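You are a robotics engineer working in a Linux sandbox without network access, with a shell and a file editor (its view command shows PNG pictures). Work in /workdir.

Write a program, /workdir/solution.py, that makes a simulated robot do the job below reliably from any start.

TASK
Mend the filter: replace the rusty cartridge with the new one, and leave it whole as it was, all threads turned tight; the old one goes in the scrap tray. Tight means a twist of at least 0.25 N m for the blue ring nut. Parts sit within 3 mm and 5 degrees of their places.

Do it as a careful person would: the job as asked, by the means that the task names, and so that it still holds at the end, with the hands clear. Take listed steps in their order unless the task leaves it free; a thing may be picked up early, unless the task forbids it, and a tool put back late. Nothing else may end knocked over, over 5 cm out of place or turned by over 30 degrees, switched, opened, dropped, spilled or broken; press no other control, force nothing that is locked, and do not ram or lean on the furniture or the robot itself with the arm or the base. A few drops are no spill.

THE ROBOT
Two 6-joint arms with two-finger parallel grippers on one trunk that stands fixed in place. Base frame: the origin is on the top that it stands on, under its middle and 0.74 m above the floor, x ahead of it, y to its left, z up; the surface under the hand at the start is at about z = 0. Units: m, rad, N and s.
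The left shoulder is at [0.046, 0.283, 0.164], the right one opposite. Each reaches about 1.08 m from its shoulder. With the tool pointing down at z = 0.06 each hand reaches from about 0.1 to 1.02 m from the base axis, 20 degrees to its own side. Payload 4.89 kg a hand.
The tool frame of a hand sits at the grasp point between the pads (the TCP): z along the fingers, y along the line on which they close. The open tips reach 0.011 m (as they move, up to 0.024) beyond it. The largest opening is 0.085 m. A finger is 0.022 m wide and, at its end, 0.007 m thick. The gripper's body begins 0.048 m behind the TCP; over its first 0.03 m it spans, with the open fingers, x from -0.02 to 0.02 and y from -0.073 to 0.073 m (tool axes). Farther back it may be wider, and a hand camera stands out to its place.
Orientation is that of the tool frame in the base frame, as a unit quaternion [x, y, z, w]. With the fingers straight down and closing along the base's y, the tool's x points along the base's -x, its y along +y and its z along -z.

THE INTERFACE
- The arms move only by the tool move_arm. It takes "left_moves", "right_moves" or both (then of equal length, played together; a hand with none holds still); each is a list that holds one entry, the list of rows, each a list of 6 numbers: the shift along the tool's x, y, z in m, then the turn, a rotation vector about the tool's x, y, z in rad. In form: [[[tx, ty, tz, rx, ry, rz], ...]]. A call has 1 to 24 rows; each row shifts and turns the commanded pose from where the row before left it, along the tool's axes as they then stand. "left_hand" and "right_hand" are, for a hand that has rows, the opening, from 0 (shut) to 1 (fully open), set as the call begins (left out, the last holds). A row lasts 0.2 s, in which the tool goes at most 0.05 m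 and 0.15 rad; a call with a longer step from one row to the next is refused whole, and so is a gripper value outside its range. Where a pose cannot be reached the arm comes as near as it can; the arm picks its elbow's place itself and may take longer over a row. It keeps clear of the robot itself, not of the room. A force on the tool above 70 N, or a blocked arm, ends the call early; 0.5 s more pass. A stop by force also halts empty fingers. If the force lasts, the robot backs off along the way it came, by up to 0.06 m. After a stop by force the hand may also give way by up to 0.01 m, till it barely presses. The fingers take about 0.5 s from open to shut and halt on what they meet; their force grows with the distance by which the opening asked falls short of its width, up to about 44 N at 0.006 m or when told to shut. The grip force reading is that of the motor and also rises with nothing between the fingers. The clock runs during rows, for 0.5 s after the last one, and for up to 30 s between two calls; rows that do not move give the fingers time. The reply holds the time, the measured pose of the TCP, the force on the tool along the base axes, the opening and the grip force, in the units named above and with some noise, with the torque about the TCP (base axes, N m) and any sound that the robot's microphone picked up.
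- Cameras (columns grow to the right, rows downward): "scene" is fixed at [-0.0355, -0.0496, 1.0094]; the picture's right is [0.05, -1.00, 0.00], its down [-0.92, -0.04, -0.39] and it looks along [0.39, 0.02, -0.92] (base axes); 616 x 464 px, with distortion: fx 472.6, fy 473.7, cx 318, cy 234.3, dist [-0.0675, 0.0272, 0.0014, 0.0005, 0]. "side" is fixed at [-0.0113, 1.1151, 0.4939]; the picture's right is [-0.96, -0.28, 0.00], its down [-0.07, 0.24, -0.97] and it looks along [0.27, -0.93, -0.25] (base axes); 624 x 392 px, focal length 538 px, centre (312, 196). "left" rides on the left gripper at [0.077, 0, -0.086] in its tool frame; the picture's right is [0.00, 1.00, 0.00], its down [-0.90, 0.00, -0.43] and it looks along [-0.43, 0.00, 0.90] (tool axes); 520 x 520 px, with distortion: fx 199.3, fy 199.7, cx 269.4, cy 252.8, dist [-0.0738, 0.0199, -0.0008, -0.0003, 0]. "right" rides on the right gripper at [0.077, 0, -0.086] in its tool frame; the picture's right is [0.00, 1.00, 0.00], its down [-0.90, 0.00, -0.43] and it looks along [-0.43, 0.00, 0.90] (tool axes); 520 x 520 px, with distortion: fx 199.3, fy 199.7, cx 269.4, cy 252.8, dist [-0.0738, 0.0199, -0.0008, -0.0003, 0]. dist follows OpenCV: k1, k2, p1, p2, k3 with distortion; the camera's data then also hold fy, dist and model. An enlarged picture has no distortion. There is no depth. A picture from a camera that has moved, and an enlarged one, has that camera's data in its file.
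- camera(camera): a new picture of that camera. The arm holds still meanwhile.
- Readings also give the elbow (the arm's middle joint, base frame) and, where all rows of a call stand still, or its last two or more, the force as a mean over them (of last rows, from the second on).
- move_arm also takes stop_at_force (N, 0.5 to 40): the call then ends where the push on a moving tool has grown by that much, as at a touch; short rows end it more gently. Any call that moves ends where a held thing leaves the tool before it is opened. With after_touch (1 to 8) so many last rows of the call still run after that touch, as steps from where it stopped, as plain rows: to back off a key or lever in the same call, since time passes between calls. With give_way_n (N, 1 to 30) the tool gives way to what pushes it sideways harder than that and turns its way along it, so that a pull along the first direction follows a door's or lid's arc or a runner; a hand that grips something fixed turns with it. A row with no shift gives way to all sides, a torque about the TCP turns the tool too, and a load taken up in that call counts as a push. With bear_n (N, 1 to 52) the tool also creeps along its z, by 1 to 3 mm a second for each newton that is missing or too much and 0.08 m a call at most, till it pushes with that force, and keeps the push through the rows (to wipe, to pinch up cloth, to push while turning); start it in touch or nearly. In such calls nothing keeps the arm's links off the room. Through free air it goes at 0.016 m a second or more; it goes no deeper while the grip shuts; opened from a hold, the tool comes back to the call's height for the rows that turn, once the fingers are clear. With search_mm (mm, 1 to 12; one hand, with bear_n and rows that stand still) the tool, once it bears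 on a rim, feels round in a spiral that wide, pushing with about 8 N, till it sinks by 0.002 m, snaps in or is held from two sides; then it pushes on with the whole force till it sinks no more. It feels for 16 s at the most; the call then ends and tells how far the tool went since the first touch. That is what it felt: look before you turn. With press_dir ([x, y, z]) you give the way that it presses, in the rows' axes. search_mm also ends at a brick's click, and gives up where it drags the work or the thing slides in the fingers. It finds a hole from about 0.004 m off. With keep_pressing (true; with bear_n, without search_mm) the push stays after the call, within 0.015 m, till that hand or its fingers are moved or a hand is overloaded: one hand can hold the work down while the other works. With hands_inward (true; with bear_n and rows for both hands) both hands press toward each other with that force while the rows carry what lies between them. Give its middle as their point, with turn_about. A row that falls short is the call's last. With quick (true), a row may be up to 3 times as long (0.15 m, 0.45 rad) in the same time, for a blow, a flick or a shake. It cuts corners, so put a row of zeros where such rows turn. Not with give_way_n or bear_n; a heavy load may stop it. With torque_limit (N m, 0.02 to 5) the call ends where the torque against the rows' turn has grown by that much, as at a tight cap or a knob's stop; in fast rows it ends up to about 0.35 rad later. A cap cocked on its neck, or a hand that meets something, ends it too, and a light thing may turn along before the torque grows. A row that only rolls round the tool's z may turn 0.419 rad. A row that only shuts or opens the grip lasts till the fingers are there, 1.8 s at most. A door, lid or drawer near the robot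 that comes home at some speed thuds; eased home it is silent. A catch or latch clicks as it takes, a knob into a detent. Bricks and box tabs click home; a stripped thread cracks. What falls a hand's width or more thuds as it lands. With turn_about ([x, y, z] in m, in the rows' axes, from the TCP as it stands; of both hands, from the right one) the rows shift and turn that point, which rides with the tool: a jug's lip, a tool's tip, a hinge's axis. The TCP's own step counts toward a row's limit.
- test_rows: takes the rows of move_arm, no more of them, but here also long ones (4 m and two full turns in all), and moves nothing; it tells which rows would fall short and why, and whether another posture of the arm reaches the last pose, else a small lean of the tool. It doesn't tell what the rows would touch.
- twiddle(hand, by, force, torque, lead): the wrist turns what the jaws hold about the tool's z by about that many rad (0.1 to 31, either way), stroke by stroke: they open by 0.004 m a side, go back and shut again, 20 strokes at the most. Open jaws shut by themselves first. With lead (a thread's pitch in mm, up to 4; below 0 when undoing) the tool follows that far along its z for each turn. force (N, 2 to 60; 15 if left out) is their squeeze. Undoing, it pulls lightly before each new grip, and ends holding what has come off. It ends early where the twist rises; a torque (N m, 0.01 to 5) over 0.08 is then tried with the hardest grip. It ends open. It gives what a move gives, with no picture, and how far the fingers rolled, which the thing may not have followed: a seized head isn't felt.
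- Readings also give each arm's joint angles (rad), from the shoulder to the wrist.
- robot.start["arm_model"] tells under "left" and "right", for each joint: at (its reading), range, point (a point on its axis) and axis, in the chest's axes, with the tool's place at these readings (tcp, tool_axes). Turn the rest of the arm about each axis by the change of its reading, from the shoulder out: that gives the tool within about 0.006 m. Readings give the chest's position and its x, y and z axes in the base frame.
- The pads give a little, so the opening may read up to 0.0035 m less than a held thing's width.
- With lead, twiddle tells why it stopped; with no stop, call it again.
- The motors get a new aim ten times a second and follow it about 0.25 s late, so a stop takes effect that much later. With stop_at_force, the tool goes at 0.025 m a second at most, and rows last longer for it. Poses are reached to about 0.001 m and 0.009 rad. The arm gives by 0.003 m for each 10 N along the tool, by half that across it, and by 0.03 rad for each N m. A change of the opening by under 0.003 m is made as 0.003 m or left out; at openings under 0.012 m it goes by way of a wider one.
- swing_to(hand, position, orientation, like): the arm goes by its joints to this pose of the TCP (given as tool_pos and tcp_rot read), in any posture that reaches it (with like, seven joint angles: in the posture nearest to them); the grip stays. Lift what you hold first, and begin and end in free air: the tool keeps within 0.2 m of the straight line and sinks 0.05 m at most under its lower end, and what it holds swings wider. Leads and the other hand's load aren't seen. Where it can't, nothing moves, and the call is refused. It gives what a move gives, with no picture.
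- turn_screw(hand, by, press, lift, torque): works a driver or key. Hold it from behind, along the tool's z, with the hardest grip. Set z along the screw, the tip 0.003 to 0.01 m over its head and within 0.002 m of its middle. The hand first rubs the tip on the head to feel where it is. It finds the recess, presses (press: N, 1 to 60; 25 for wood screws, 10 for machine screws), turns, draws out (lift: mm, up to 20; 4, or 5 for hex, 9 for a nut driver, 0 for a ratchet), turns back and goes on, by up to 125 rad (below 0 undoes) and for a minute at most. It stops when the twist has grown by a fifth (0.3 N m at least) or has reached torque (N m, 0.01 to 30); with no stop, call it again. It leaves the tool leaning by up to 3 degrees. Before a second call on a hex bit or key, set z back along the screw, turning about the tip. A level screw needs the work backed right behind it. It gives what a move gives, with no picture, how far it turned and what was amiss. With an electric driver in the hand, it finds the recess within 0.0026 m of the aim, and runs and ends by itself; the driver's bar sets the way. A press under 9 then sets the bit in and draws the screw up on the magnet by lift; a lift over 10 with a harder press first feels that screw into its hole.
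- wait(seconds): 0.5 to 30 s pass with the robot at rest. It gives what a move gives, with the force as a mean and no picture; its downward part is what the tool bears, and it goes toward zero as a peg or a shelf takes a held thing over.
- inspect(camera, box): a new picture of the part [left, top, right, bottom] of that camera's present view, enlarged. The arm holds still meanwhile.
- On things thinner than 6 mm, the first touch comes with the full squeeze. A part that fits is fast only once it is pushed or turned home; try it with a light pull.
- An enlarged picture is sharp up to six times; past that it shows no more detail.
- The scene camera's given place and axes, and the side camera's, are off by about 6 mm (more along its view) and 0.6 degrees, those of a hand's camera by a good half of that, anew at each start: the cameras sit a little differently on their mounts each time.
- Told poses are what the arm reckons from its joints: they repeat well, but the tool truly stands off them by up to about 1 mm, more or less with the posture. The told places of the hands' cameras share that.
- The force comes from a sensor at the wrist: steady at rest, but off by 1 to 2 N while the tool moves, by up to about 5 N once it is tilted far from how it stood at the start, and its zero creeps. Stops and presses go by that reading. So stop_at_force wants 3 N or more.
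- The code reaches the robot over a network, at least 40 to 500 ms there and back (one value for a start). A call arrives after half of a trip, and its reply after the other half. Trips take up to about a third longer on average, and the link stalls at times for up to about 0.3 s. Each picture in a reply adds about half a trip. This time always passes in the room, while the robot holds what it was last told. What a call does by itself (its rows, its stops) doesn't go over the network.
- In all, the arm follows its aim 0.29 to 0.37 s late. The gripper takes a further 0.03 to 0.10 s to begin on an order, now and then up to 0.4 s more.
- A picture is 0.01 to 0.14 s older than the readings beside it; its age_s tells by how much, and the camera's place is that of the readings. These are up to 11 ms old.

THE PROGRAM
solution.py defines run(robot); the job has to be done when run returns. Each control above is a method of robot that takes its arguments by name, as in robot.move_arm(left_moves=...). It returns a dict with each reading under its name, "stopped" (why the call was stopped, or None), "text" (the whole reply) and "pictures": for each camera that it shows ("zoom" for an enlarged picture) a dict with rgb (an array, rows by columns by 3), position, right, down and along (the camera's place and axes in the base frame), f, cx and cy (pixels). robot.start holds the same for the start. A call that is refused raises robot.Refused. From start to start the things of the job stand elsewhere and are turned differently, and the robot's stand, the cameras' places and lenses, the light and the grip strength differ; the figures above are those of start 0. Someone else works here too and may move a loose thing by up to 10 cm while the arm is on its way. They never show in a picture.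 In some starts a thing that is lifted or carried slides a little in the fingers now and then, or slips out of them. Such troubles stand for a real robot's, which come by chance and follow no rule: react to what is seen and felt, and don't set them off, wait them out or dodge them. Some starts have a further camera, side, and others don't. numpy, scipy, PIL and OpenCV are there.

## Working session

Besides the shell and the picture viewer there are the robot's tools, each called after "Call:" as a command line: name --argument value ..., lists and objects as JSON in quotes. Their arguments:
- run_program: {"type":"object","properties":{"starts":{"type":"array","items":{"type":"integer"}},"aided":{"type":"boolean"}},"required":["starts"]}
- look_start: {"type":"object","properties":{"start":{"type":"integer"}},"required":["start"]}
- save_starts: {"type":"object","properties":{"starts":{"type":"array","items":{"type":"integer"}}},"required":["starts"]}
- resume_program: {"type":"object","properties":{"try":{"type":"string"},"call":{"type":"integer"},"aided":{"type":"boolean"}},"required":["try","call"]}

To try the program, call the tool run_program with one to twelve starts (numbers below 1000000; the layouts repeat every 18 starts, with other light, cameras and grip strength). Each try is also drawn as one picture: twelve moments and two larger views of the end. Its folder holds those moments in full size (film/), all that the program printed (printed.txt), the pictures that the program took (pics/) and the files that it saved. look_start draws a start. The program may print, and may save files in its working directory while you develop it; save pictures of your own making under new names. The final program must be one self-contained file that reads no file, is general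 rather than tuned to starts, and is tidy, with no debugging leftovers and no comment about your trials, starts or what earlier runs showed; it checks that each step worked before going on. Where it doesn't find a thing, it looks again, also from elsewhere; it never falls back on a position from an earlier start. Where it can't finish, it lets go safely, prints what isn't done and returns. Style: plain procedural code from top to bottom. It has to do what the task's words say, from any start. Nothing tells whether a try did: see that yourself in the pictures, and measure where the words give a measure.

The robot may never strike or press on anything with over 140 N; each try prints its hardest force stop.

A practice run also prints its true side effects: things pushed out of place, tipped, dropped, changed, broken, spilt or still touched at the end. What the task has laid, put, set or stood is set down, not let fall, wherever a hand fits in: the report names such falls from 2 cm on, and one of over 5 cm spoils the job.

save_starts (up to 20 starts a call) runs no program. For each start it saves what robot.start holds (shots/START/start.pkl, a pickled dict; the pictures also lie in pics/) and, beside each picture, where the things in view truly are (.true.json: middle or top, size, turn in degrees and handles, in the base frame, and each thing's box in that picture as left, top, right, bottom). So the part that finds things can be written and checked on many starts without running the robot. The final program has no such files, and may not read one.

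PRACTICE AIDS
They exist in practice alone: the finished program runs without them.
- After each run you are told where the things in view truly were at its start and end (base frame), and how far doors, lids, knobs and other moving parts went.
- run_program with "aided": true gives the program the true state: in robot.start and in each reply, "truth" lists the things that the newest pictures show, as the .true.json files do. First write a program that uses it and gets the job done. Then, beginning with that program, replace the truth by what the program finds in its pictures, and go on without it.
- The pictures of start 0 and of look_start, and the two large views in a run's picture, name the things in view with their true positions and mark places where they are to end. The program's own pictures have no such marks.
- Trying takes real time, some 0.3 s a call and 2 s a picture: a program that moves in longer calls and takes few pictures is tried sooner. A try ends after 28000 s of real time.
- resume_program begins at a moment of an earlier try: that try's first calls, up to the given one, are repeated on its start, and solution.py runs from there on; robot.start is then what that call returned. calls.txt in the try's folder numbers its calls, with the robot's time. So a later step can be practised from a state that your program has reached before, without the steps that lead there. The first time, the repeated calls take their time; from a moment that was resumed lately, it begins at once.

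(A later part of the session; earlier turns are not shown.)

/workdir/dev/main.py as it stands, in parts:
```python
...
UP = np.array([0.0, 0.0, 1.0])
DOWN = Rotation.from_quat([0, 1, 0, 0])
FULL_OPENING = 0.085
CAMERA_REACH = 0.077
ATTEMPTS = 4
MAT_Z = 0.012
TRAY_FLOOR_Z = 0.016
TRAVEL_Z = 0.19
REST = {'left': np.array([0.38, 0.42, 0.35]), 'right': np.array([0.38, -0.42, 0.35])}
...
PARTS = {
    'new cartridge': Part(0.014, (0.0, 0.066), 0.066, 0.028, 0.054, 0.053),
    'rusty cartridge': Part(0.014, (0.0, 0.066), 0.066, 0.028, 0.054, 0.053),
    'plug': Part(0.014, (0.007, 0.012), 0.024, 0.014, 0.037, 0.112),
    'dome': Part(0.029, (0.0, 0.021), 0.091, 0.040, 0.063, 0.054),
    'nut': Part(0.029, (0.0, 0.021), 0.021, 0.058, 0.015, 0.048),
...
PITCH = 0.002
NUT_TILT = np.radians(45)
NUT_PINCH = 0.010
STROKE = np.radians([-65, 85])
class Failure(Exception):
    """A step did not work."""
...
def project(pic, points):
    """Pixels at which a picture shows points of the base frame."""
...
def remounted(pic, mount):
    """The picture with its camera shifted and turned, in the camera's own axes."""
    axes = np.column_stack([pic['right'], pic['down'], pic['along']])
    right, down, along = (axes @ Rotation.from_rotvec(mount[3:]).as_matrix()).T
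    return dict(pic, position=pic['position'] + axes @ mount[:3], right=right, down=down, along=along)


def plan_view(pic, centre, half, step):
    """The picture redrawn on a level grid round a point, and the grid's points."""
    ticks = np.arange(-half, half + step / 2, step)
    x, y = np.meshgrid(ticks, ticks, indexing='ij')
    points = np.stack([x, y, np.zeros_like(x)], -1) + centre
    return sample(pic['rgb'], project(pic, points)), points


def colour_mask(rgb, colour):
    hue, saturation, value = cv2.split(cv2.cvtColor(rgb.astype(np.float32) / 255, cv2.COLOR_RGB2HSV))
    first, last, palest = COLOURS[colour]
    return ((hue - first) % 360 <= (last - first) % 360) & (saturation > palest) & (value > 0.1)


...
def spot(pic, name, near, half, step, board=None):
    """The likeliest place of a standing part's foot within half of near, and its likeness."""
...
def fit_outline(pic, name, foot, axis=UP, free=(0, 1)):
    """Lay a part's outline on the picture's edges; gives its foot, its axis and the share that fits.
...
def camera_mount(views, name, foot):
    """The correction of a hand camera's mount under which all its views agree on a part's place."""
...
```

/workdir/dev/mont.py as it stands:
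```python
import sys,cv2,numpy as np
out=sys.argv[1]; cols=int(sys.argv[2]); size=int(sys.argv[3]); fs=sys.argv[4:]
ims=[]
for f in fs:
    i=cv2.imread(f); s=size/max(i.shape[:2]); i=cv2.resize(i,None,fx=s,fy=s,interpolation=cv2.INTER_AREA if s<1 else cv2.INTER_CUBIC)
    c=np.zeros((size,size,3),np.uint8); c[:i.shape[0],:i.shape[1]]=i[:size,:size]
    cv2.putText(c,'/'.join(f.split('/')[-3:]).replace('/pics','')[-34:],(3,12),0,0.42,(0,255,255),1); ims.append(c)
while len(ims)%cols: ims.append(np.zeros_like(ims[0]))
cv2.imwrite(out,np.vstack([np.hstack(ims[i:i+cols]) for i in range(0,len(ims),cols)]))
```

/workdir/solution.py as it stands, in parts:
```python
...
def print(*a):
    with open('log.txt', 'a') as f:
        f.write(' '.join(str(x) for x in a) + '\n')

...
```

View /workdir/m1.png

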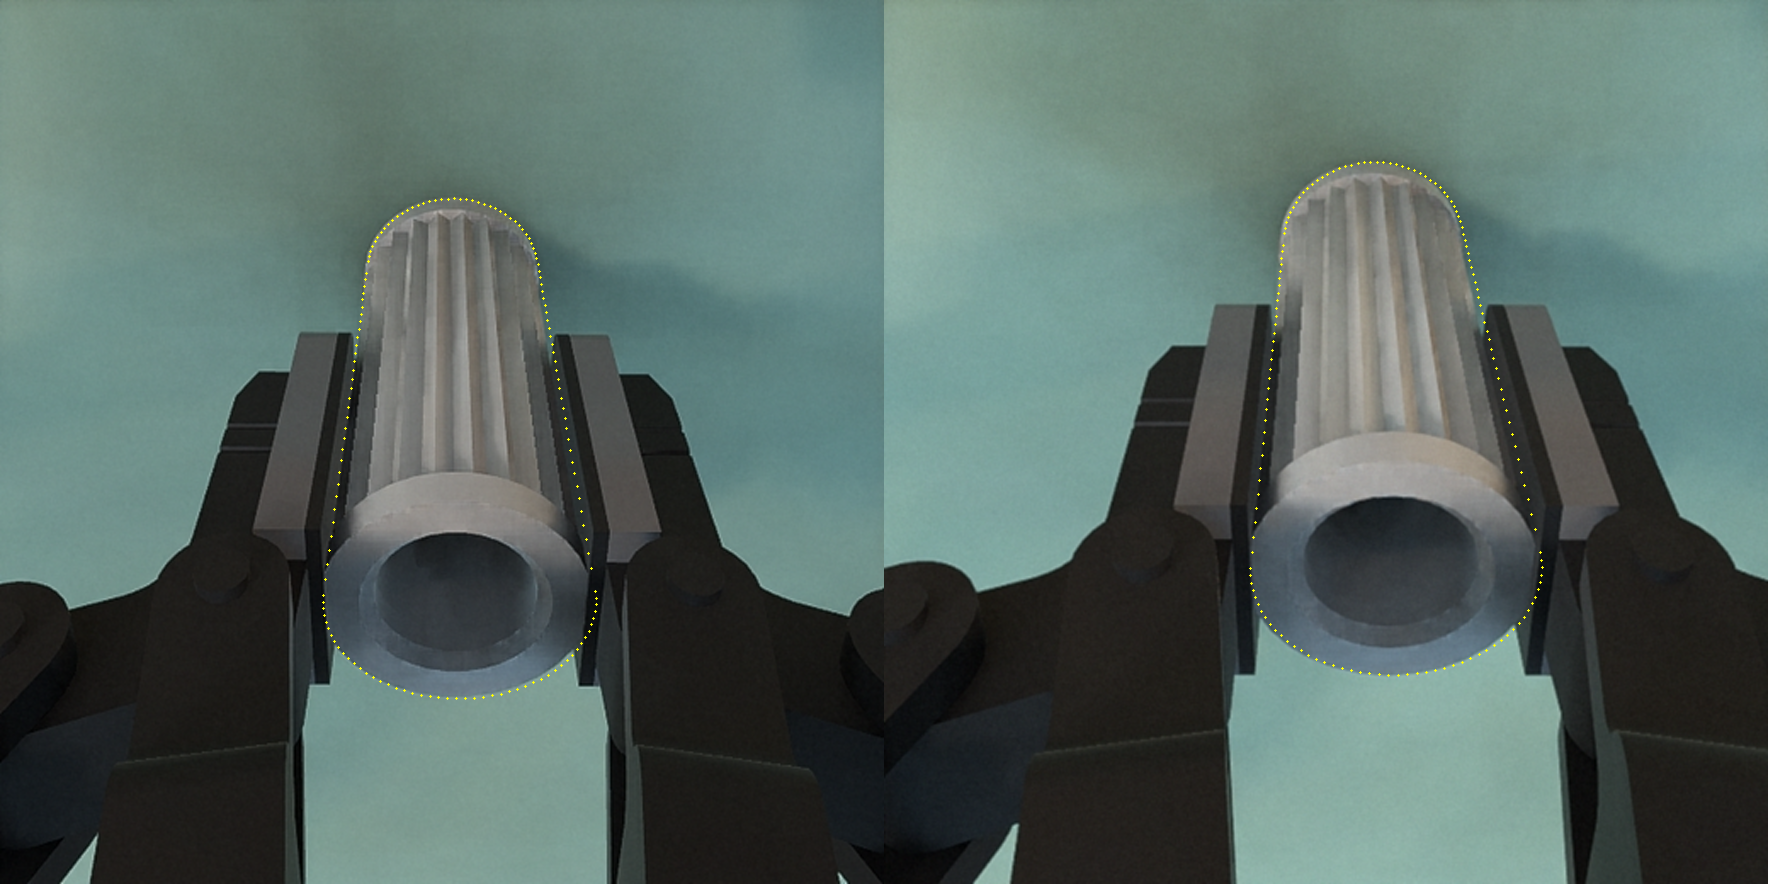

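```bash
cd /workdir && cat >> dev/main.py <<'E'


# Moves

def pose(rig, hand):
    return np.array(rig.last[f'{hand}_tool_pos']), Rotation.from_quat(rig.last[f'{hand}_tcp_rot'])


def width(rig, hand):
    return rig.last[f'{hand}_gripper_width']


def facing(yaw, tilt=0.0):
    """The tool pointing down, tilted with its camera on top, and turned about the vertical."""
    return Rotation.from_euler('yz', [tilt, yaw]) * DOWN


def line(start, end, step=0.045):
    """Poses along the straight way between two poses, the last one twice so that the arm catches up."""
    shift, turn = end[0] - start[0], (start[1].inv() * end[1]).as_rotvec()
    count = int(np.ceil(max(np.linalg.norm(shift) / step, np.linalg.norm(turn) / 0.14, 1)))
    shares = np.arange(1, count + 1) / count
    return [(start[0] + shift * s, start[1] * Rotation.from_rotvec(turn * s)) for s in shares] + [end]


def follow(rig, hand, poses, opening=None, **options):
    """Play poses, from where the hand is now; gives why it stopped early, or None."""
    poses = [pose(rig, hand)] + poses
    rows = [np.r_[r0.inv().apply(p1 - p0), (r0.inv() * r1).as_rotvec()].tolist()
            for (p0, r0), (p1, r1) in zip(poses, poses[1:])]
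    if opening is not None:
        options[f'{hand}_hand'] = min(1.0, opening / FULL_OPENING)
    for first in range(0, len(rows), 24):
        rig.last = rig.robot.move_arm(**{f'{hand}_moves': [rows[first:first + 24]]}, **options)
        if rig.last['stopped']:
            return rig.last['stopped']
    return None


def stay(rig, hand, rows, opening=None, **options):
    return follow(rig, hand, [pose(rig, hand)] * rows, opening, **options)


def go(rig, hand, position, rotation=DOWN, within=0.003, step=0.045, opening=None):
    """Go straight through free air to a pose, and correct until the hand is that near to it."""
    for _ in range(ATTEMPTS):
        stopped = follow(rig, hand, line(pose(rig, hand), (position, rotation), step), opening)
        if stopped:
            raise Failure(f'the {hand} hand was stopped: {stopped}')
        miss = np.linalg.norm(pose(rig, hand)[0] - position)
        if miss < within:
            return
    if miss > 0.005:
        raise Failure(f'the {hand} hand cannot reach {np.round(position, 3)}')


def travel(rig, hand, position, rotation=DOWN, over=TRAVEL_Z, **options):
    """Rise to at least the height over, cross, and sink to a pose."""
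    here, turned = pose(rig, hand)
    height = max(here[2], position[2], over)
    if height > here[2] + 0.005:
        go(rig, hand, np.r_[here[:2], height], turned, within=0.01)
    if height > position[2] + 0.005:
        go(rig, hand, np.r_[position[:2], height], rotation, within=0.01)
    go(rig, hand, position, rotation, **options)


def feel(rig, hand, position, force=4):
    """Go slowly to a place, and tell whether something was touched on the way."""
    here, rotation = pose(rig, hand)
    return bool(follow(rig, hand, line((here, rotation), (position, rotation), 0.004), stop_at_force=force))


def rest(rig, hand):
    travel(rig, hand, REST[hand], within=0.02)


# Looking

def look(rig, hand, point, radius):
    """An enlarged picture of the surroundings of a point, from the hand's camera."""
    first = rig.robot.start['pictures'][hand]
    position, rotation = pose(rig, hand)
    turn = rotation * Rotation.from_quat(rig.robot.start[f'{hand}_tcp_rot']).inv()
    then = turn.inv().apply(point - position) + rig.robot.start[f'{hand}_tool_pos']
    first = remounted(first, rig.mount[hand])
    middle = project(first, then)
    half = radius * first['f'] / ((then - first['position']) @ first['along'])
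    box = np.clip(np.r_[middle - half, middle + half], 0, np.tile(first['rgb'].shape[1::-1], 2))
    reply = rig.robot.inspect(camera=hand, box=[int(edge) for edge in box])
    return remounted(reply['pictures']['zoom'], rig.mount[hand])


def picture(rig, camera):
    return remounted(rig.robot.camera(camera=camera)['pictures'][camera], rig.mount.get(camera, np.zeros(6)))


def measure(rig, hand, name, near, free=(0, 1)):
    """The foot of a part that stands within about 3 cm of near, or None if it is not there."""
    part = PARTS[name]
    pic = look(rig, hand, near + part.band[1] * UP, part.radius + 0.035)
    foot, score = spot(pic, name, near, 0.03, 0.001)
    foot, _, share = fit_outline(pic, name, foot, free=free)
    rig.view = pic
    return foot if score > 0.3 and share > 0.45 else None


def find_board(pic):
    rgb, points = plan_view(pic, np.array([0.35, 0.0, MAT_Z]), 0.6, 0.004)
    green = cv2.morphologyEx(colour_mask(rgb, 'green').astype(np.uint8), cv2.MORPH_OPEN, np.ones((3, 3)))
    count, labels, stats, _ = cv2.connectedComponentsWithStats(green)
    largest = labels == 1 + np.argmax(stats[1:, cv2.CC_STAT_AREA])
    return cv2.boxPoints(cv2.minAreaRect(points[largest][:, :2].astype(np.float32)))


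def survey(rig):
    for hand in REST:
        travel(rig, hand, REST[hand], over=REST[hand][2], within=0.02)
    pic = picture(rig, 'scene')
    rig.board = find_board(pic)
    for name, level in (('nut', PARTS['nut'].seat), ('new cartridge', MAT_Z), ('tray', MAT_Z)):
        rig.place[name], score = spot(pic, name, np.r_[rig.board.mean(axis=0), level], 0.4, 0.002, rig.board)
        if score < 0.4:
            raise Failure(f'the {name} was not found')
    rig.place['plug'] = seat(rig.place['nut'], 'plug')


def seat(axis, name):
    """Where a part's foot belongs on the filter whose axis passes through a point."""
    return np.r_[axis[:2], PARTS[name].seat]


def calibrate(rig, hand):
    """Correct the hand camera's mount by looking at the plug from several sides."""
    foot, views = rig.place['plug'], []
    for yaw, lead, height in ((0, CAMERA_REACH, 0.20), (-90, 0, 0.185), (0, 0, 0.185), (90, 0, 0.185), (0, 0, 0.24)):
        rotation = facing(np.radians(yaw))
        travel(rig, hand, np.r_[foot[:2], height] - rotation.apply([lead, 0, 0]), rotation, over=0.0, within=0.002)
        stay(rig, hand, 1)
        seen = measure(rig, hand, 'plug', foot, free=(0, 1, 2))
        if seen is None:
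            raise Failure('the plug was not seen')
        views.append((rig.view, seen))
        if len(views) == 1:
            foot = np.r_[seen[:2], foot[2]]
    rig.mount[hand], rig.place['plug'], error = camera_mount(views, 'plug', foot)
    rig.filter[hand] = rig.place['plug']


def search(rig, hand, name):
    """Look over the whole board for a part that is not where it was."""
    level = np.r_[rig.board.mean(axis=0), rig.place[name][2]]
    for shift in ((0.0, 0.0), (0.08, 0.0)):
        travel(rig, hand, np.r_[rig.place[name][:2] + shift, 0.30])
        foot, score = spot(picture(rig, hand), name, level, 0.4, 0.002, rig.board)
        if score > 0.4:
            return foot
    raise Failure(f'the {name} was not found')


def find(rig, hand, name, clearance=0.05, opening=None):
    """Bring the hand over a standing part, and give the part's foot as measured from there."""
    for _ in range(2 * ATTEMPTS):
        near = rig.place[name]
        travel(rig, hand, near + (PARTS[name].height + clearance) * UP, within=0.002, opening=opening)
        foot = measure(rig, hand, name, near)
        rig.place[name] = search(rig, hand, name) if foot is None else foot
        if foot is not None and np.linalg.norm(foot - near) < 0.006:
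            return foot
    raise Failure(f'the {name} could not be measured')


# Handling parts

def pick_up(rig, hand, name, foot, lift):
    part = PARTS[name]
    go(rig, hand, foot + (part.height + 0.035) * UP, within=0.0007, opening=part.width + 0.025)
    if feel(rig, hand, foot + part.grip * UP, 6):
        raise Failure(f'the fingers met something beside the {name}')
    go(rig, hand, foot + part.grip * UP, within=0.0007)
    stay(rig, hand, 4, part.width - 0.005)
    if abs(width(rig, hand) - part.width) > 0.003:
        raise Failure(f'the {name} was not gripped')
    rig.held[hand] = name
    if feel(rig, hand, foot + (part.grip + 0.02) * UP, 6):
        raise Failure(f'the {name} does not come off')
    go(rig, hand, np.r_[foot[:2], lift + part.grip], step=0.02, within=0.01)
    look(rig, hand, pose(rig, hand)[0] - (part.grip - part.height / 2) * UP, 0.055)


def release(rig, hand):
    name = rig.held.pop(hand)
    part = PARTS[name]
    position = pose(rig, hand)[0]
    rig.place[name] = position - part.grip * UP
    stay(rig, hand, 3, part.width + 0.02)
    go(rig, hand, position + (part.height - part.grip + 0.05) * UP, step=0.02)


def set_down(rig, hand, foot):
    part = PARTS[rig.held[hand]]
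    travel(rig, hand, foot + (part.grip + 0.02) * UP, over=0.0, step=0.025)
    look(rig, hand, pose(rig, hand)[0] - (part.grip - part.height / 2) * UP, 0.055)
    feel(rig, hand, foot + (part.grip - 0.008) * UP, 3)
    name = rig.held[hand]
    release(rig, hand)
    rig.place[name][2] = foot[2]
    measure(rig, hand, name, rig.place[name])


def insert(rig, hand, axis, depth):
    name = rig.held[hand]
    part = PARTS[name]
    target = seat(axis, name) + part.grip * UP
    travel(rig, hand, target + (depth + 0.005) * UP, over=0.0, step=0.025, within=0.0005)
    look(rig, hand, pose(rig, hand)[0] - (part.grip - part.height / 2) * UP, 0.055)
    feel(rig, hand, target - 0.004 * UP)
    if pose(rig, hand)[0][2] > target[2] + 0.002:
        stay(rig, hand, 4, bear_n=8, search_mm=4)
    release(rig, hand)
    rig.place[name] = seat(axis, name)
    measure(rig, hand, 'nut' if name == 'dome' else name, rig.place[name], free=(0, 1, 2))


# The ring nut

def nut_pose(axis, yaw, height):
    rotation = facing(yaw, NUT_TILT)
    return np.r_[axis[:2], height] - rotation.apply([0, 0, NUT_PINCH]), rotation


def nut_yaw(rig):
    closing = pose(rig, 'right')[1].apply([0, 1, 0])
    return np.arctan2(-closing[0], closing[1])


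def swing(rig, axis, yaw, rise=0.0, step=0.14, **options):
    """Swing the tilted hand about the filter's axis to a yaw; gives why it stopped early, or None."""
    position, rotation = pose(rig, 'right')
    start, height = nut_yaw(rig), (position + rotation.apply([0, 0, NUT_PINCH]))[2]
    count = int(np.ceil(abs(yaw - start) / step))
    poses = [nut_pose(axis, start + (yaw - start) * s, height + rise * s) for s in np.arange(1, count + 1) / count]
    return follow(rig, 'right', poses + poses[-1:], **options)


def grip_nut(rig, axis, yaw, height):
    go(rig, 'right', *nut_pose(axis, yaw, height), within=0.0007, step=0.02, opening=0.075)
    stay(rig, 'right', 3, 0.0)
    if abs(width(rig, 'right') - PARTS['nut'].width) > 0.004:
        raise Failure('the ring nut was not gripped')


def twist(rig, axis):
    """The torque that the hand feels about the filter's axis."""
    rig.last = rig.robot.wait(seconds=0.5)
    arm = pose(rig, 'right')[0] - axis
    return rig.last['right_wrist_torque'][2] + np.cross(arm, rig.last['right_force'])[2]


def leave_nut(rig, axis):
    stay(rig, 'right', 2, 0.075)
    travel(rig, 'right', np.r_[axis[:2], TRAVEL_Z + 0.01], over=TRAVEL_Z + 0.01)


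def undo_nut(rig):
    axis = rig.filter['right']
    height = PARTS['nut'].seat + PARTS['nut'].grip
    travel(rig, 'right', *nut_pose(axis, STROKE[0], TRAVEL_Z), opening=0.075)
    turns = (STROKE[1] - STROKE[0]) / (2 * np.pi)
    for stroke in range(1, 16):
        grip_nut(rig, axis, STROKE[0], height)
        stopped = swing(rig, axis, STROKE[1], PITCH * turns)
        if stopped:
            raise Failure(f'the ring nut does not turn: {stopped}')
        height += PITCH * turns
        if stroke * turns > 3.5:
            stay(rig, 'right', 2)
            before = rig.last['right_force'][2]
            go(rig, 'right', *nut_pose(axis, STROKE[1], height + 0.002), step=0.001, within=0.005)
            stay(rig, 'right', 2)
            free = rig.last['right_force'][2] > -3
            go(rig, 'right', *nut_pose(axis, STROKE[1], height), step=0.001, within=0.005)
            if free:
                return leave_nut(rig, axis)
        stay(rig, 'right', 2, 0.075)
        swing(rig, axis, STROKE[0])
    raise Failure('the ring nut does not come free')


def tighten_nut(rig):
    axis = rig.filter['right']
    height = PARTS['nut'].seat + PARTS['nut'].grip + 4 * PITCH
    travel(rig, 'right', *nut_pose(axis, STROKE[1], TRAVEL_Z), opening=0.075)
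    turns = (STROKE[1] - STROKE[0]) / (2 * np.pi)
    for stroke in range(1, 16):
        grip_nut(rig, axis, STROKE[1], height)
        stopped = swing(rig, axis, STROKE[0], -PITCH * turns - 0.0005, step=0.14 if stroke * turns < 3.2 else 0.05, torque_limit=0.4)
        height = max(height - PITCH * turns, PARTS['nut'].seat + PARTS['nut'].grip)
        gripped = twist(rig, axis)
        stay(rig, 'right', 2, 0.075)
        if stopped:
            twist(rig, axis)
            leave_nut(rig, axis)
            measure(rig, 'right', 'nut', seat(axis, 'nut'), free=(0, 1, 2))
            measure(rig, 'right', 'plug', seat(axis, 'plug'), free=(0, 1, 2))
            return
        swing(rig, axis, STROKE[1])
    raise Failure('the ring nut does not get tight')


# The job

def run(robot):
    rig = SimpleNamespace(robot=robot, last=robot.start, mount={hand: np.zeros(6) for hand in REST},
                          place={}, held={}, filter={}, board=None)
    survey(rig)
    travel(rig, 'left', np.r_[rig.place['plug'][:2], 0.22])
    calibrate(rig, 'left')
    rest(rig, 'left')
    travel(rig, 'right', np.r_[rig.place['plug'][:2], 0.22])
    calibrate(rig, 'right')
    undo_nut(rig)
    axis = rig.filter['right'] = find(rig, 'right', 'plug')
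    measure(rig, 'right', 'nut', seat(axis, 'nut') + 0.008 * UP, free=(0, 1, 2))
    pick_up(rig, 'right', 'dome', seat(axis, 'dome'), 0.155)
    set_down(rig, 'right', np.r_[axis[:2] + (0.13, -0.17), MAT_Z])
    axis = rig.filter['right'] = find(rig, 'right', 'plug')
    pick_up(rig, 'right', 'plug', axis, 0.135)
    set_down(rig, 'right', np.r_[axis[:2] + (0.13, -0.05), MAT_Z])
    rig.place['rusty cartridge'] = seat(axis, 'rusty cartridge')
    pick_up(rig, 'right', 'rusty cartridge', find(rig, 'right', 'rusty cartridge'), 0.09)
    go(rig, 'right', np.r_[rig.place['tray'][:2], 0.144], step=0.025)
    tray, score = spot(picture(rig, 'right'), 'tray', rig.place['tray'], 0.12, 0.002)
    set_down(rig, 'right', np.r_[tray[:2], TRAY_FLOOR_Z])
    rest(rig, 'right')
    axis = rig.filter['left']
    travel(rig, 'left', np.r_[axis[:2], 0.13])
    look(rig, 'left', np.r_[axis[:2], 0.06], 0.05)
    go(rig, 'left', np.r_[axis[:2] + (CAMERA_REACH, 0), 0.13])
    look(rig, 'left', np.r_[axis[:2], 0.06], 0.05)
    pick_up(rig, 'left', 'new cartridge', find(rig, 'left', 'new cartridge'), 0.085)
    insert(rig, 'left', axis, 0.019)
    rest(rig, 'left')
    axis = find(rig, 'right', 'new cartridge')
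    pick_up(rig, 'right', 'plug', find(rig, 'right', 'plug'), 0.135)
    insert(rig, 'right', axis, 0.007)
    axis = find(rig, 'right', 'plug')
    pick_up(rig, 'right', 'dome', find(rig, 'right', 'dome'), 0.155)
    insert(rig, 'right', axis, 0.088)
    rig.filter['right'] = find(rig, 'right', 'plug')
    tighten_nut(rig)
    rest(rig, 'right')
E
cat > dev/harness.py <<'E'


# ---- dev harness (not part of the final program)
import pickle as _pickle, traceback as _tb
_depth = [0]
_rig = [None]
_shots = []
def _log(*a):
    with open('log.txt', 'a') as f:
        f.write('  ' * _depth[0] + ' '.join(str(x) for x in a) + '\n')
def _f(a, n=4):
    if isinstance(a, Rotation):
        return 'R' + _f(np.degrees((a * DOWN.inv()).as_euler('xyz')), 1)
    if isinstance(a, np.ndarray):
        return '[' + ' '.join(f'{x:.{n}f}' for x in a.ravel()) + ']'
    if isinstance(a, (float, np.floating)):
        return f'{a:.{n}f}'
    if isinstance(a, (tuple, list)):
        return '(' + ', '.join(_f(x, n) for x in a) + ')' if len(a) < 8 else '(..)'
    if isinstance(a, (dict, SimpleNamespace)):
        return ''
    return getattr(a, '__name__', str(a))
def _things(r):
    t = r.get('truth')
    if t is None:
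        return []
    return [x for x in (t['things'] if isinstance(t, dict) else t) if 'centre' in x and 'leaflet' not in x['name']]
def _wrap(name):
    fn = globals().get(name)
    if fn is None:
        return
    def inner(*a, **k):
        head = name + ' ' + ' '.join(s for s in map(_f, a) if s)
        if name in _BIG:
            _log('>', head)
            _depth[0] += 1
        try:
            out = fn(*a, **k)
        except Exception as e:
            _log('!!', name, repr(e))
            raise
        finally:
            if name in _BIG:
                _depth[0] -= 1
        if name not in _BIG or out is not None:
            _log('=', head, '->', _f(out))
        return out
    inner.__name__ = name
    globals()[name] = inner
_BIG = '''survey calibrate search find pick_up release set_down insert undo_nut tighten_nut grip_nut leave_nut rest'''.split()
for _n in _BIG + 'spot fit_outline camera_mount twist find_board'.split():
    _wrap(_n)
class _Robot:
    def __init__(self, robot):
        self._r = robot
        self._n = 0
        self.start = robot.start
        self.Refused = robot.Refused
    def __getattr__(self, name):
        fn = getattr(self._r, name)
        def call(**k):
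            r = fn(**k)
            self._n += 1
            if name == 'move_arm':
                h = 'left' if 'left_moves' in k else 'right'
                rows = np.array(k[h + '_moves'][0])
                opt = {a: round(b, 3) if isinstance(b, float) else b for a, b in k.items() if 'moves' not in a}
                extra = [l[:150] for l in r['text'].split('\n') if not l.startswith(('left_', 'right_', 'chest', 'time', 'right joints', 'left joints', 'truth'))]
                _log(f'#{self._n}', f"t{r['time']:.0f}", h[0], len(rows), _f(np.array(r[h + '_tool_pos'])), _f(Rotation.from_quat(r[h + '_tcp_rot'])), 'F', _f(np.array(r[h + '_force']), 1),
                     'Tz', r[h + '_wrist_torque'][2], 'w', r[h + '_gripper_width'], 'gf', r[h + '_grasp_force'], opt or '', extra or '')
                if r['stopped'] and _things(r):
                    _log('   truth', '; '.join(f"{x['name'].split()[0]} {x['centre']} {x['tilt']}" for x in _things(r)))
            elif name in ('camera', 'inspect'):
                _log(f'#{self._n}', name, k, '; '.join(f"{x['name'].split()[0]} {x['centre']} {x['tilt']}" for x in _things(r)))
                h = k['camera']
                rig = _rig[0]
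                _shots.append(dict(n=self._n, kind=name, camera=h, pic=list(r['pictures'].values())[0], truth=_things(r),
                                   mount=rig.mount.get(h, np.zeros(6)).copy(), held=dict(rig.held), place=dict(rig.place),
                                   pose=pose(rig, h) if h in REST else None))
            return r
        return call
_Namespace = SimpleNamespace
class SimpleNamespace(_Namespace):
    def __init__(self, **k):
        super().__init__(**k)
        _rig[0] = self
_run = run
def run(robot):
    try:
        _run(_Robot(robot))
    except Exception:
        _log(_tb.format_exc())
        print(_tb.format_exc()[-600:])
    for s in _shots:
        s['pic'] = dict(s['pic'], rgb=None)
    _pickle.dump(_shots, open('shots.pkl', 'wb'))
E
cat > dev/build.sh <<'E'
#!/bin/bash
cd /workdir && cat dev/main.py dev/harness.py "$@" > solution.py && python -c "import solution" && echo built
E
chmod +x dev/build.sh && dev/build.sh
```

```text
built
```

Call:
run_program --starts '[1]' --aided true

```text
start 1: the program ran to its end; ended at 338 s after 187 calls; force stops 0; side effects: none; picture: runs/014_start1/film.png
truly, at the start (base frame, m): new cartridge middle [0.222, 0.195, 0.045], turned -8.0 degrees; red end plug middle [0.3, 0.005, 0.124], turned -90.0 degrees; clear filter dome middle [0.3, 0.005, 0.1], turned -90.0 degrees; blue ring nut middle [0.3, 0.005, 0.058], turned -90.0 degrees; rusty cartridge middle [0.3, 0.005, 0.086], turned -90.0 degrees; scrap tray top [0.305, -0.22, 0.016], turned -90.0 degrees; water filter leaflet middle [0.632, 0.016, 0.133], turned -90.0 degrees; scrap tray middle [0.305, -0.22, 0.027], turned -90.0 degrees; water filter work board middle [0.35, 0.005, 0.011], turned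 -90.0 degrees; brass filter head middle [0.3, 0.005, 0.042], turned -90.0 degrees
truly, at the end (base frame, m): new cartridge middle [0.222, 0.195, 0.045], turned -8.0 degrees; red end plug middle [0.429, -0.043, 0.024], turned -90.0 degrees; clear filter dome middle [0.429, -0.164, 0.058], turned -90.0 degrees; blue ring nut middle [0.429, -0.164, 0.023], turned -34.0 degrees; rusty cartridge middle [0.3, 0.006, 0.086], turned -90.0 degrees; scrap tray top [0.305, -0.22, 0.016], turned -90.0 degrees; brass filter head middle [0.3, 0.006, 0.042], turned -90.0 degrees; water filter work board middle [0.35, 0.005, 0.011], turned -90.0 degrees; boot dryer key middle [0.636, 0.74, 0.19], slid to -0.0 (shut 0.0, open 0.004)
truly, parts that move: boot dryer key slides from 0 (shut) to 4 (open) mm: -0 at the start, -0 to -0 on the way, -0 at the end
)
                     ~~~~~~~~~~~~~~~~^^^^^^^^^^^^^^^
  File "solution.py", line 639, in call
    _log(f'#{self._n}', name, k, '; '.join(f"{x['name'].split()[0]} {x['centre']} {x['tilt']}" for x in _things(r)))
                                 ~~~~~~~~~^^^^^^^^^^^^^^^^^^^^^^^^^^^^^^^^^^^^^^^^^^^^^^^^^^^^^^^^^^^^^^^^^^^^^^^^^
  File "solution.py", line 639, in <genexpr>
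    _log(f'#{self._n}', name, k, '; '.join(f"{x['name'].split()[0]} {x['centre']} {x['tilt']}" for x in _things(r)))
                                                                                   ~^^^^^^^^
KeyError: 'tilt'
```

```bash
cd /workdir && sed -i "s/{x\['tilt'\]}/{x.get('tilt')}/g" dev/harness.py && dev/build.sh && grep -v '^ *#[0-9]* t' runs/014_start1/log.txt | cut -c1-200 | sed 's/inspect {.*/inspect/' | head -120
```

```text
built
> survey 
  #5 camera {'camera': 'scene'} new [0.222, 0.195, 0.045] 0; red [0.3, 0.005, 0.124] 0; clear [0.3, 0.005, 0.1] 0; blue [0.3, 0.005, 0.058] 0; rusty [0.3, 0.005, 0.086] 0; scrap [0.305, -0.22, 0.027] 
  = find_board  -> [0.2060 -0.3360 0.5140 -0.3360 0.5140 0.3520 0.2060 0.3520]
  = spot nut [0.3600 0.0080 0.0480] 0.4000 0.0020 [0.2060 -0.3360 0.5140 -0.3360 0.5140 0.3520 0.2060 0.3520] -> ([0.3070 0.0050 0.0480], 0.7208)
  = spot new cartridge [0.3600 0.0080 0.0120] 0.4000 0.0020 [0.2060 -0.3360 0.5140 -0.3360 0.5140 0.3520 0.2060 0.3520] -> ([0.2320 0.1960 0.0120], 0.7705)
  = spot tray [0.3600 0.0080 0.0120] 0.4000 0.0020 [0.2060 -0.3360 0.5140 -0.3360 0.5140 0.3520 0.2060 0.3520] -> ([0.3130 -0.2190 0.0120], 0.9406)
> calibrate left
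  #11 inspect
  = spot plug [0.3070 0.0050 0.1120] 0.0300 0.0010 -> ([0.2960 -0.0000 0.1120], 0.9238)
  = fit_outline plug [0.2960 -0.0000 0.1120] -> ([0.2966 0.0013 0.1131], [0.0000 0.0000 1.0000], 0.8889)
  #15 inspect
  = spot plug [0.2966 0.0013 0.1120] 0.0300 0.0010 -> ([0.2976 0.0083 0.1120], 0.9562)
  = fit_outline plug [0.2976 0.0083 0.1120] -> ([0.2969 0.0054 0.1096], [0.0000 0.0000 1.0000], 0.9894)
  #18 inspect
  = spot plug [0.2966 0.0013 0.1120] 0.0300 0.0010 -> ([0.2946 0.0013 0.1120], 0.9701)
  = fit_outline plug [0.2946 0.0013 0.1120] -> ([0.2987 0.0016 0.1088], [0.0000 0.0000 1.0000], 1.0000)
  #21 inspect
  = spot plug [0.2966 0.0013 0.1120] 0.0300 0.0010 -> ([0.3016 -0.0007 0.1120], 0.9619)
  = fit_outline plug [0.3016 -0.0007 0.1120] -> ([0.3022 0.0032 0.1089], [0.0000 0.0000 1.0000], 1.0000)
  #25 inspect
  = spot plug [0.2966 0.0013 0.1120] 0.0300 0.0010 -> ([0.2946 0.0013 0.1120], 0.9657)
  = fit_outline plug [0.2946 0.0013 0.1120] -> ([0.2976 0.0014 0.1086], [0.0000 0.0000 1.0000], 1.0000)
  = camera_mount ((, [0.2966 0.0013 0.1131]), (, [0.2969 0.0054 0.1096]), (, [0.2987 0.0016 0.1088]), (, [0.3022 0.0032 0.1089]), (, [0.2976 0.0014 0.1086])) plug [0.2966 0.0013 0.1120] -> ([0.0024 0.
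> rest left
> calibrate right
  #33 inspect
  = spot plug [0.2994 0.0041 0.1120] 0.0300 0.0010 -> ([0.3004 0.0021 0.1120], 0.9067)
  = fit_outline plug [0.3004 0.0021 0.1120] -> ([0.3012 0.0028 0.1129], [0.0000 0.0000 1.0000], 0.9778)
  #37 inspect
  = spot plug [0.3012 0.0028 0.1120] 0.0300 0.0010 -> ([0.2982 0.0058 0.1120], 0.9238)
  = fit_outline plug [0.2982 0.0058 0.1120] -> ([0.2987 0.0032 0.1099], [0.0000 0.0000 1.0000], 0.9681)
  #40 inspect
  = spot plug [0.3012 0.0028 0.1120] 0.0300 0.0010 -> ([0.2992 0.0028 0.1120], 0.9714)
  = fit_outline plug [0.2992 0.0028 0.1120] -> ([0.3031 0.0037 0.1095], [0.0000 0.0000 1.0000], 1.0000)
  #43 inspect
  = spot plug [0.3012 0.0028 0.1120] 0.0300 0.0010 -> ([0.3012 0.0048 0.1120], 0.8990)
  = fit_outline plug [0.3012 0.0048 0.1120] -> ([0.3023 0.0083 0.1098], [0.0000 0.0000 1.0000], 1.0000)
  #47 inspect
  = spot plug [0.3012 0.0028 0.1120] 0.0300 0.0010 -> ([0.3002 0.0038 0.1120], 0.9581)
  = fit_outline plug [0.3002 0.0038 0.1120] -> ([0.3026 0.0038 0.1095], [0.0000 0.0000 1.0000], 1.0000)
  = camera_mount ((, [0.3012 0.0028 0.1129]), (, [0.2987 0.0032 0.1099]), (, [0.3031 0.0037 0.1095]), (, [0.3023 0.0083 0.1098]), (, [0.3026 0.0038 0.1095])) plug [0.3012 0.0028 0.1120] -> ([0.0026 -0
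> undo_nut 
  > grip_nut [0.3004 0.0056 0.1120] -1.1345 0.0630
  > grip_nut [0.3004 0.0056 0.1120] -1.1345 0.0638
  > grip_nut [0.3004 0.0056 0.1120] -1.1345 0.0647
  > grip_nut [0.3004 0.0056 0.1120] -1.1345 0.0655
  > grip_nut [0.3004 0.0056 0.1120] -1.1345 0.0663
  > grip_nut [0.3004 0.0056 0.1120] -1.1345 0.0672
  > grip_nut [0.3004 0.0056 0.1120] -1.1345 0.0680
  > grip_nut [0.3004 0.0056 0.1120] -1.1345 0.0688
  > grip_nut [0.3004 0.0056 0.1120] -1.1345 0.0697
  > grip_nut [0.3004 0.0056 0.1120] -1.1345 0.0705
  > leave_nut [0.3004 0.0056 0.1120]
> find right plug
  #126 inspect
  = spot plug [0.3004 0.0056 0.1120] 0.0300 0.0010 -> ([0.2984 0.0056 0.1120], 0.9695)
  = fit_outline plug [0.2984 0.0056 0.1120] -> ([0.3007 0.0065 0.1120], [0.0000 0.0000 1.0000], 1.0000)
= find right plug -> [0.3007 0.0065 0.1120]
#127 inspect
= spot nut [0.3007 0.0065 0.0560] 0.0300 0.0010 -> ([0.2997 0.0065 0.0560], 0.6625)
= fit_outline nut [0.2997 0.0065 0.0560] -> ([0.2994 0.0063 0.0583], [0.0000 0.0000 1.0000], 0.8091)
> pick_up right dome [0.3007 0.0065 0.0540] 0.1550
  #137 inspect
> set_down right [0.4307 -0.1635 0.0120]
  #140 inspect
     truth new [0.222, 0.195, 0.045] 0; red [0.3, 0.006, 0.124] 0; clear [0.429, -0.164, 0.058] 0; blue [0.429, -0.164, 0.023] 0; rusty [0.3, 0.006, 0.086] 0; scrap [0.305, -0.22, 0.027] 0; water [0.3
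  > release right
  #144 inspect
  = spot dome [0.4303 -0.1639 0.0120] 0.0300 0.0010 -> ([0.4293 -0.1639 0.0120], 0.9351)
  = fit_outline dome [0.4293 -0.1639 0.0120] -> ([0.4297 -0.1641 0.0120], [0.0000 0.0000 1.0000], 0.9727)
> find right plug
  #147 inspect
  = spot plug [0.3007 0.0065 0.1120] 0.0300 0.0010 -> ([0.2987 0.0065 0.1120], 1.0000)
  = fit_outline plug [0.2987 0.0065 0.1120] -> ([0.3006 0.0065 0.1120], [0.0000 0.0000 1.0000], 1.0000)
= find right plug -> [0.3006 0.0065 0.1120]
> pick_up right plug [0.3006 0.0065 0.1120] 0.1350
  #157 inspect
> set_down right [0.4306 -0.0435 0.0120]
  #160 inspect
     truth new [0.222, 0.195, 0.045] 0; red [0.429, -0.043, 0.024] 0; clear [0.429, -0.164, 0.058] 0; blue [0.429, -0.164, 0.023] 0; rusty [0.3, 0.006, 0.086] 0; water [0.35, 0.005, 0.011] 0; brass [0
  > release right
  #164 inspect
  = spot plug [0.4297 -0.0436 0.0120] 0.0300 0.0010 -> ([0.4277 -0.0436 0.0120], 1.0000)
  = fit_outline plug [0.4277 -0.0436 0.0120] -> ([0.4299 -0.0434 0.0120], [0.0000 0.0000 1.0000], 1.0000)
> find right rusty cartridge
  #168 inspect
  = spot rusty cartridge [0.3006 0.0065 0.0530] 0.0300 0.0010 -> ([0.2816 0.0345 0.0530], 0.3699)
  = fit_outline rusty cartridge [0.2816 0.0345 0.0530] -> ([0.2808 0.0353 0.0530], [0.0000 0.0000 1.0000], 0.4026)
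  > search right rusty cartridge
    #171 camera {'camera': 'right'} new [0.222, 0.195, 0.045] 0; red [0.429, -0.043, 0.024] 0; clear [0.429, -0.164, 0.058] 0; blue [0.429, -0.164, 0.023] 0; rusty [0.3, 0.006, 0.086] 0; brass [0.3, 0
    = spot rusty cartridge [0.3600 0.0080 0.0530] 0.4000 0.0020 [0.2060 -0.3360 0.5140 -0.3360 0.5140 0.3520 0.2060 0.3520] -> ([0.5100 0.1720 0.0530], 0.3941)
    #173 camera {'camera': 'right'} new [0.222, 0.195, 0.045] 0; red [0.429, -0.043, 0.024] 0; clear [0.429, -0.164, 0.058] 0; blue [0.429, -0.164, 0.023] 0; rusty [0.3, 0.006, 0.086] 0; brass [0.3, 0
    = spot rusty cartridge [0.3600 0.0080 0.0530] 0.4000 0.0020 [0.2060 -0.3360 0.5140 -0.3360 0.5140 0.3520 0.2060 0.3520] -> ([0.2320 0.1720 0.0530], 0.4955)
  = search right rusty cartridge -> [0.2320 0.1720 0.0530]
  #176 inspect
  = spot rusty cartridge [0.2320 0.1720 0.0530] 0.0300 0.0010 -> ([0.2080 0.1920 0.0530], 0.3167)
  = fit_outline rusty cartridge [0.2080 0.1920 0.0530] -> ([0.2058 0.1941 0.0530], [0.0000 0.0000 1.0000], 0.2987)
  > search right rusty cartridge
    #179 camera {'camera': 'right'} new [0.222, 0.195, 0.045] 0; red [0.429, -0.043, 0.024] 0; clear [0.429, -0.164, 0.058] 0; blue [0.429, -0.164, 0.023] 0; rusty [0.3, 0.006, 0.086] 0; brass [0.3, 0
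    = spot rusty cartridge [0.3600 0.0080 0.0530] 0.4000 0.0020 [0.2060 -0.3360 0.5140 -0.3360 0.5140 0.3520 0.2060 0.3520] -> ([0.2120 0.1920 0.0530], 0.3755)
    #181 camera {'camera': 'right'} new [0.222, 0.195, 0.045] 0; red [0.429, -0.043, 0.024] 0; clear [0.429, -0.164, 0.058] 0; blue [0.429, -0.164, 0.023] 0; rusty [0.3, 0.006, 0.086] 0; brass [0.3, 0
    = spot rusty cartridge [0.3600 0.0080 0.0530] 0.4000 0.0020 [0.2060 -0.3360 0.5140 -0.3360 0.5140 0.3520 0.2060 0.3520] -> ([0.2220 0.1940 0.0530], 0.5619)
  = search right rusty cartridge -> [0.2220 0.1940 0.0530]
  #184 inspect
  = spot rusty cartridge [0.2220 0.1940 0.0530] 0.0300 0.0010 -> ([0.2050 0.1940 0.0530], 0.2999)
  = fit_outline rusty cartridge [0.2050 0.1940 0.0530] -> ([0.2037 0.1928 0.0530], [0.0000 0.0000 1.0000], 0.3052)
  > search right rusty cartridge
    !! search KeyError('tilt')
  !! find KeyError('tilt')
Traceback (most recent call last):
  File "solution.py", line 655, in run
    _run(_Robot(robot))
    ~~~~^^^^^^^^^^^^^^^
  File "solution.py", line 544, in run
    pick_up(rig, 'right', 'rusty cartridge', find(rig, 'right', 'rusty cartridge'), 0.09)
                                             ~~~~^^^^^^^^^^^^^^^^^^^^^^^^^^^^^^^^^
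  File "solution.py", line 603, in inner
    out = fn(*a, **k)
  File "solution.py", line 380, in find
    rig.place[name] = search(rig, hand, name) if foot is None else foot
```

Call:
run_program --starts '[21]' --aided true

```text
start 21: the program ran to its end; ended at 303 s after 166 calls; force stops 0; side effects: none; picture: runs/015_start21/film.png
truly, at the start (base frame, m): new cartridge middle [0.183, 0.2, 0.045], turned -50.0 degrees; red end plug middle [0.25, 0.055, 0.124], turned -90.0 degrees; clear filter dome middle [0.25, 0.055, 0.1], turned -90.0 degrees; blue ring nut middle [0.25, 0.055, 0.058], turned -90.0 degrees; rusty cartridge middle [0.25, 0.055, 0.086], turned -90.0 degrees; scrap tray top [0.255, -0.17, 0.016], turned -90.0 degrees; water filter leaflet middle [0.571, -0.027, 0.133], turned -90.0 degrees; water filter work board middle [0.3, 0.055, 0.011], turned -90.0 degrees; scrap tray middle [0.255, -0.17, 0.027], turned -90.0 degrees; brass filter head middle [0.25, 0.055, 0.042], turned -90.0 degrees
truly, at the end (base frame, m): new cartridge middle [0.183, 0.2, 0.045], turned -50.0 degrees; red end plug middle [0.38, 0.006, 0.024], turned -90.0 degrees; clear filter dome middle [0.381, -0.113, 0.058], turned -90.0 degrees; blue ring nut middle [0.381, -0.114, 0.023], turned -28.0 degrees; rusty cartridge middle [0.25, 0.056, 0.086], turned -90.0 degrees; scrap tray top [0.255, -0.17, 0.016], turned -90.0 degrees; brass filter head middle [0.25, 0.056, 0.042], turned -90.0 degrees; water filter work board middle [0.3, 0.055, 0.011], turned -90.0 degrees; scrap tray middle [0.255, -0.17, 0.027], turned -90.0 degrees
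line 603, in inner
    out = fn(*a, **k)
  File "solution.py", line 378, in find
    travel(rig, hand, near + (PARTS[name].height + clearance) * UP, within=0.002, opening=opening)
    ~~~~~~^^^^^^^^^^^^^^^^^^^^^^^^^^^^^^^^^^^^^^^^^^^^^^^^^^^^^^^^^^^^^^^^^^^^^^^^^^^^^^^^^^^^^^^^
  File "solution.py", line 278, in travel
    go(rig, hand, position, rotation, **options)
    ~~^^^^^^^^^^^^^^^^^^^^^^^^^^^^^^^^^^^^^^^^^^
  File "solution.py", line 267, in go
    raise Failure(f'the {hand} hand cannot reach {np.round(position, 3)}')
<run_path>.Failure: the right hand cannot reach [0.172 0.198 0.169]
```

```bash
cd /workdir && ls runs/015_start21/pics | tr '\n' ' '; grep -n 'rusty cartridge$' -A6 runs/015_start21/log.txt | cut -c1-150 | head -12; python dev/mont.py m1.png 3 520 runs/014_start1/pics/168_zoom.png runs/014_start1/pics/157_zoom.png runs/014_start1/pics/137_zoom.png runs/014_start1/pics/144_zoom.png runs/014_start1/pics/164_zoom.png runs/014_start1/pics/160_zoom.png
```

```text
000_left.json 000_left.png 000_right.json 000_right.png 000_scene.json 000_scene.png 000_side.json 000_side.png 006_scene.json 006_scene.png 013_zoom.json 013_zoom.png 018_zoom.json 018_zoom.png 022_zoom.json 022_zoom.png 026_zoom.json 026_zoom.png 031_zoom.json 031_zoom.png 041_zoom.json 041_zoom.png 046_zoom.json 046_zoom.png 049_zoom.json 049_zoom.png 053_zoom.json 053_zoom.png 058_zoom.json 058_zoom.png 143_zoom.json 143_zoom.png 144_zoom.json 144_zoom.png 152_zoom.json 152_zoom.png 156_zoom.json 156_zoom.png 160_zoom.json 160_zoom.png 163_zoom.json 163_zoom.png 173_zoom.json 173_zoom.png 176_zoom.json 176_zoom.png 181_zoom.json 181_zoom.png 185_zoom.json 185_zoom.png 188_right.json 188_right.png 192_zoom.json 192_zoom.png 195_right.json 195_right.png 213:> find right rusty cartridge
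214-  #149 t285 r 4 [0.3801 0.0062 0.1901] R[-0.1 0.2 -0.0] F [-0.2 -0.7 -0.5] Tz -0.01 w 0.0336 gf 0.1  
215-  #150 t286 r 5 [0.2501 0.0563 0.1893] R[-0.2 -0.3 -0.1] F [0.1 -1.3 0.1] Tz 0.0 w 0.0336 gf 0.0  
216-  #151 t288 r 2 [0.2494 0.0565 0.1689] R[-0.1 0.2 0.3] F [0.4 -1.2 -0.2] Tz 0.0 w 0.0336 gf 0.1  
217-  #152 inspect {'camera': 'right', 'box': [201, 206, 328, 333]} new [0.183, 0.2, 0.045] 0; red [0.38, 0.006, 0.024] 0; clear [0.381, -0.113, 0.058
218-  = spot rusty cartridge [0.2499 0.0563 0.0530] 0.0300 0.0010 -> ([0.2319 0.0843 0.0530], 0.3471)
219-  = fit_outline rusty cartridge [0.2319 0.0843 0.0530] -> ([0.2301 0.0850 0.0530], [0.0000 0.0000 1.0000], 0.3831)
220:  > search right rusty cartridge
221-    #153 t290 r 4 [0.2494 0.0557 0.3004] R[-0.1 0.2 0.3] F [-0.3 -1.5 -0.1] Tz -0.01 w 0.0336 gf 0.0  
222-    #154 t291 r 2 [0.2501 0.0561 0.2997] R[0.3 -0.3 -0.0] F [-0.3 -1.2 0.3] Tz 0.01 w 0.0336 gf 0.0  
223-    #155 camera {'camera': 'right'} new [0.183, 0.2, 0.045] 0; red [0.38, 0.006, 0.024] 0; clear [0.381, -0.113, 0.058] 0; blue [0.381, -0.114, 0.
224-    = spot rusty cartridge [0.3080 0.0560 0.0530] 0.4000 0.0020 [0.1540 -0.2880 0.4620 -0.2880 0.4620 0.4000 0.1540 0.4000] -> ([0.1820 0.1820 0.0[ WARN:0@0.011] global loadsave.cpp:275 findDecoder imread_('runs/014_start1/pics/168_zoom.png'): can't open/read file: check file path/integrity
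Traceback (most recent call last):
  File "/workdir/dev/mont.py", line 5, in <module>
    i=cv2.imread(f); s=size/max(i.shape[:2]); i=cv2.resize(i,None,fx=s,fy=s,interpolation=cv2.INTER_AREA if s<1 else cv2.INTER_CUBIC)
                                ^^^^^^^
AttributeError: 'NoneType' object has no attribute 'shape'
```

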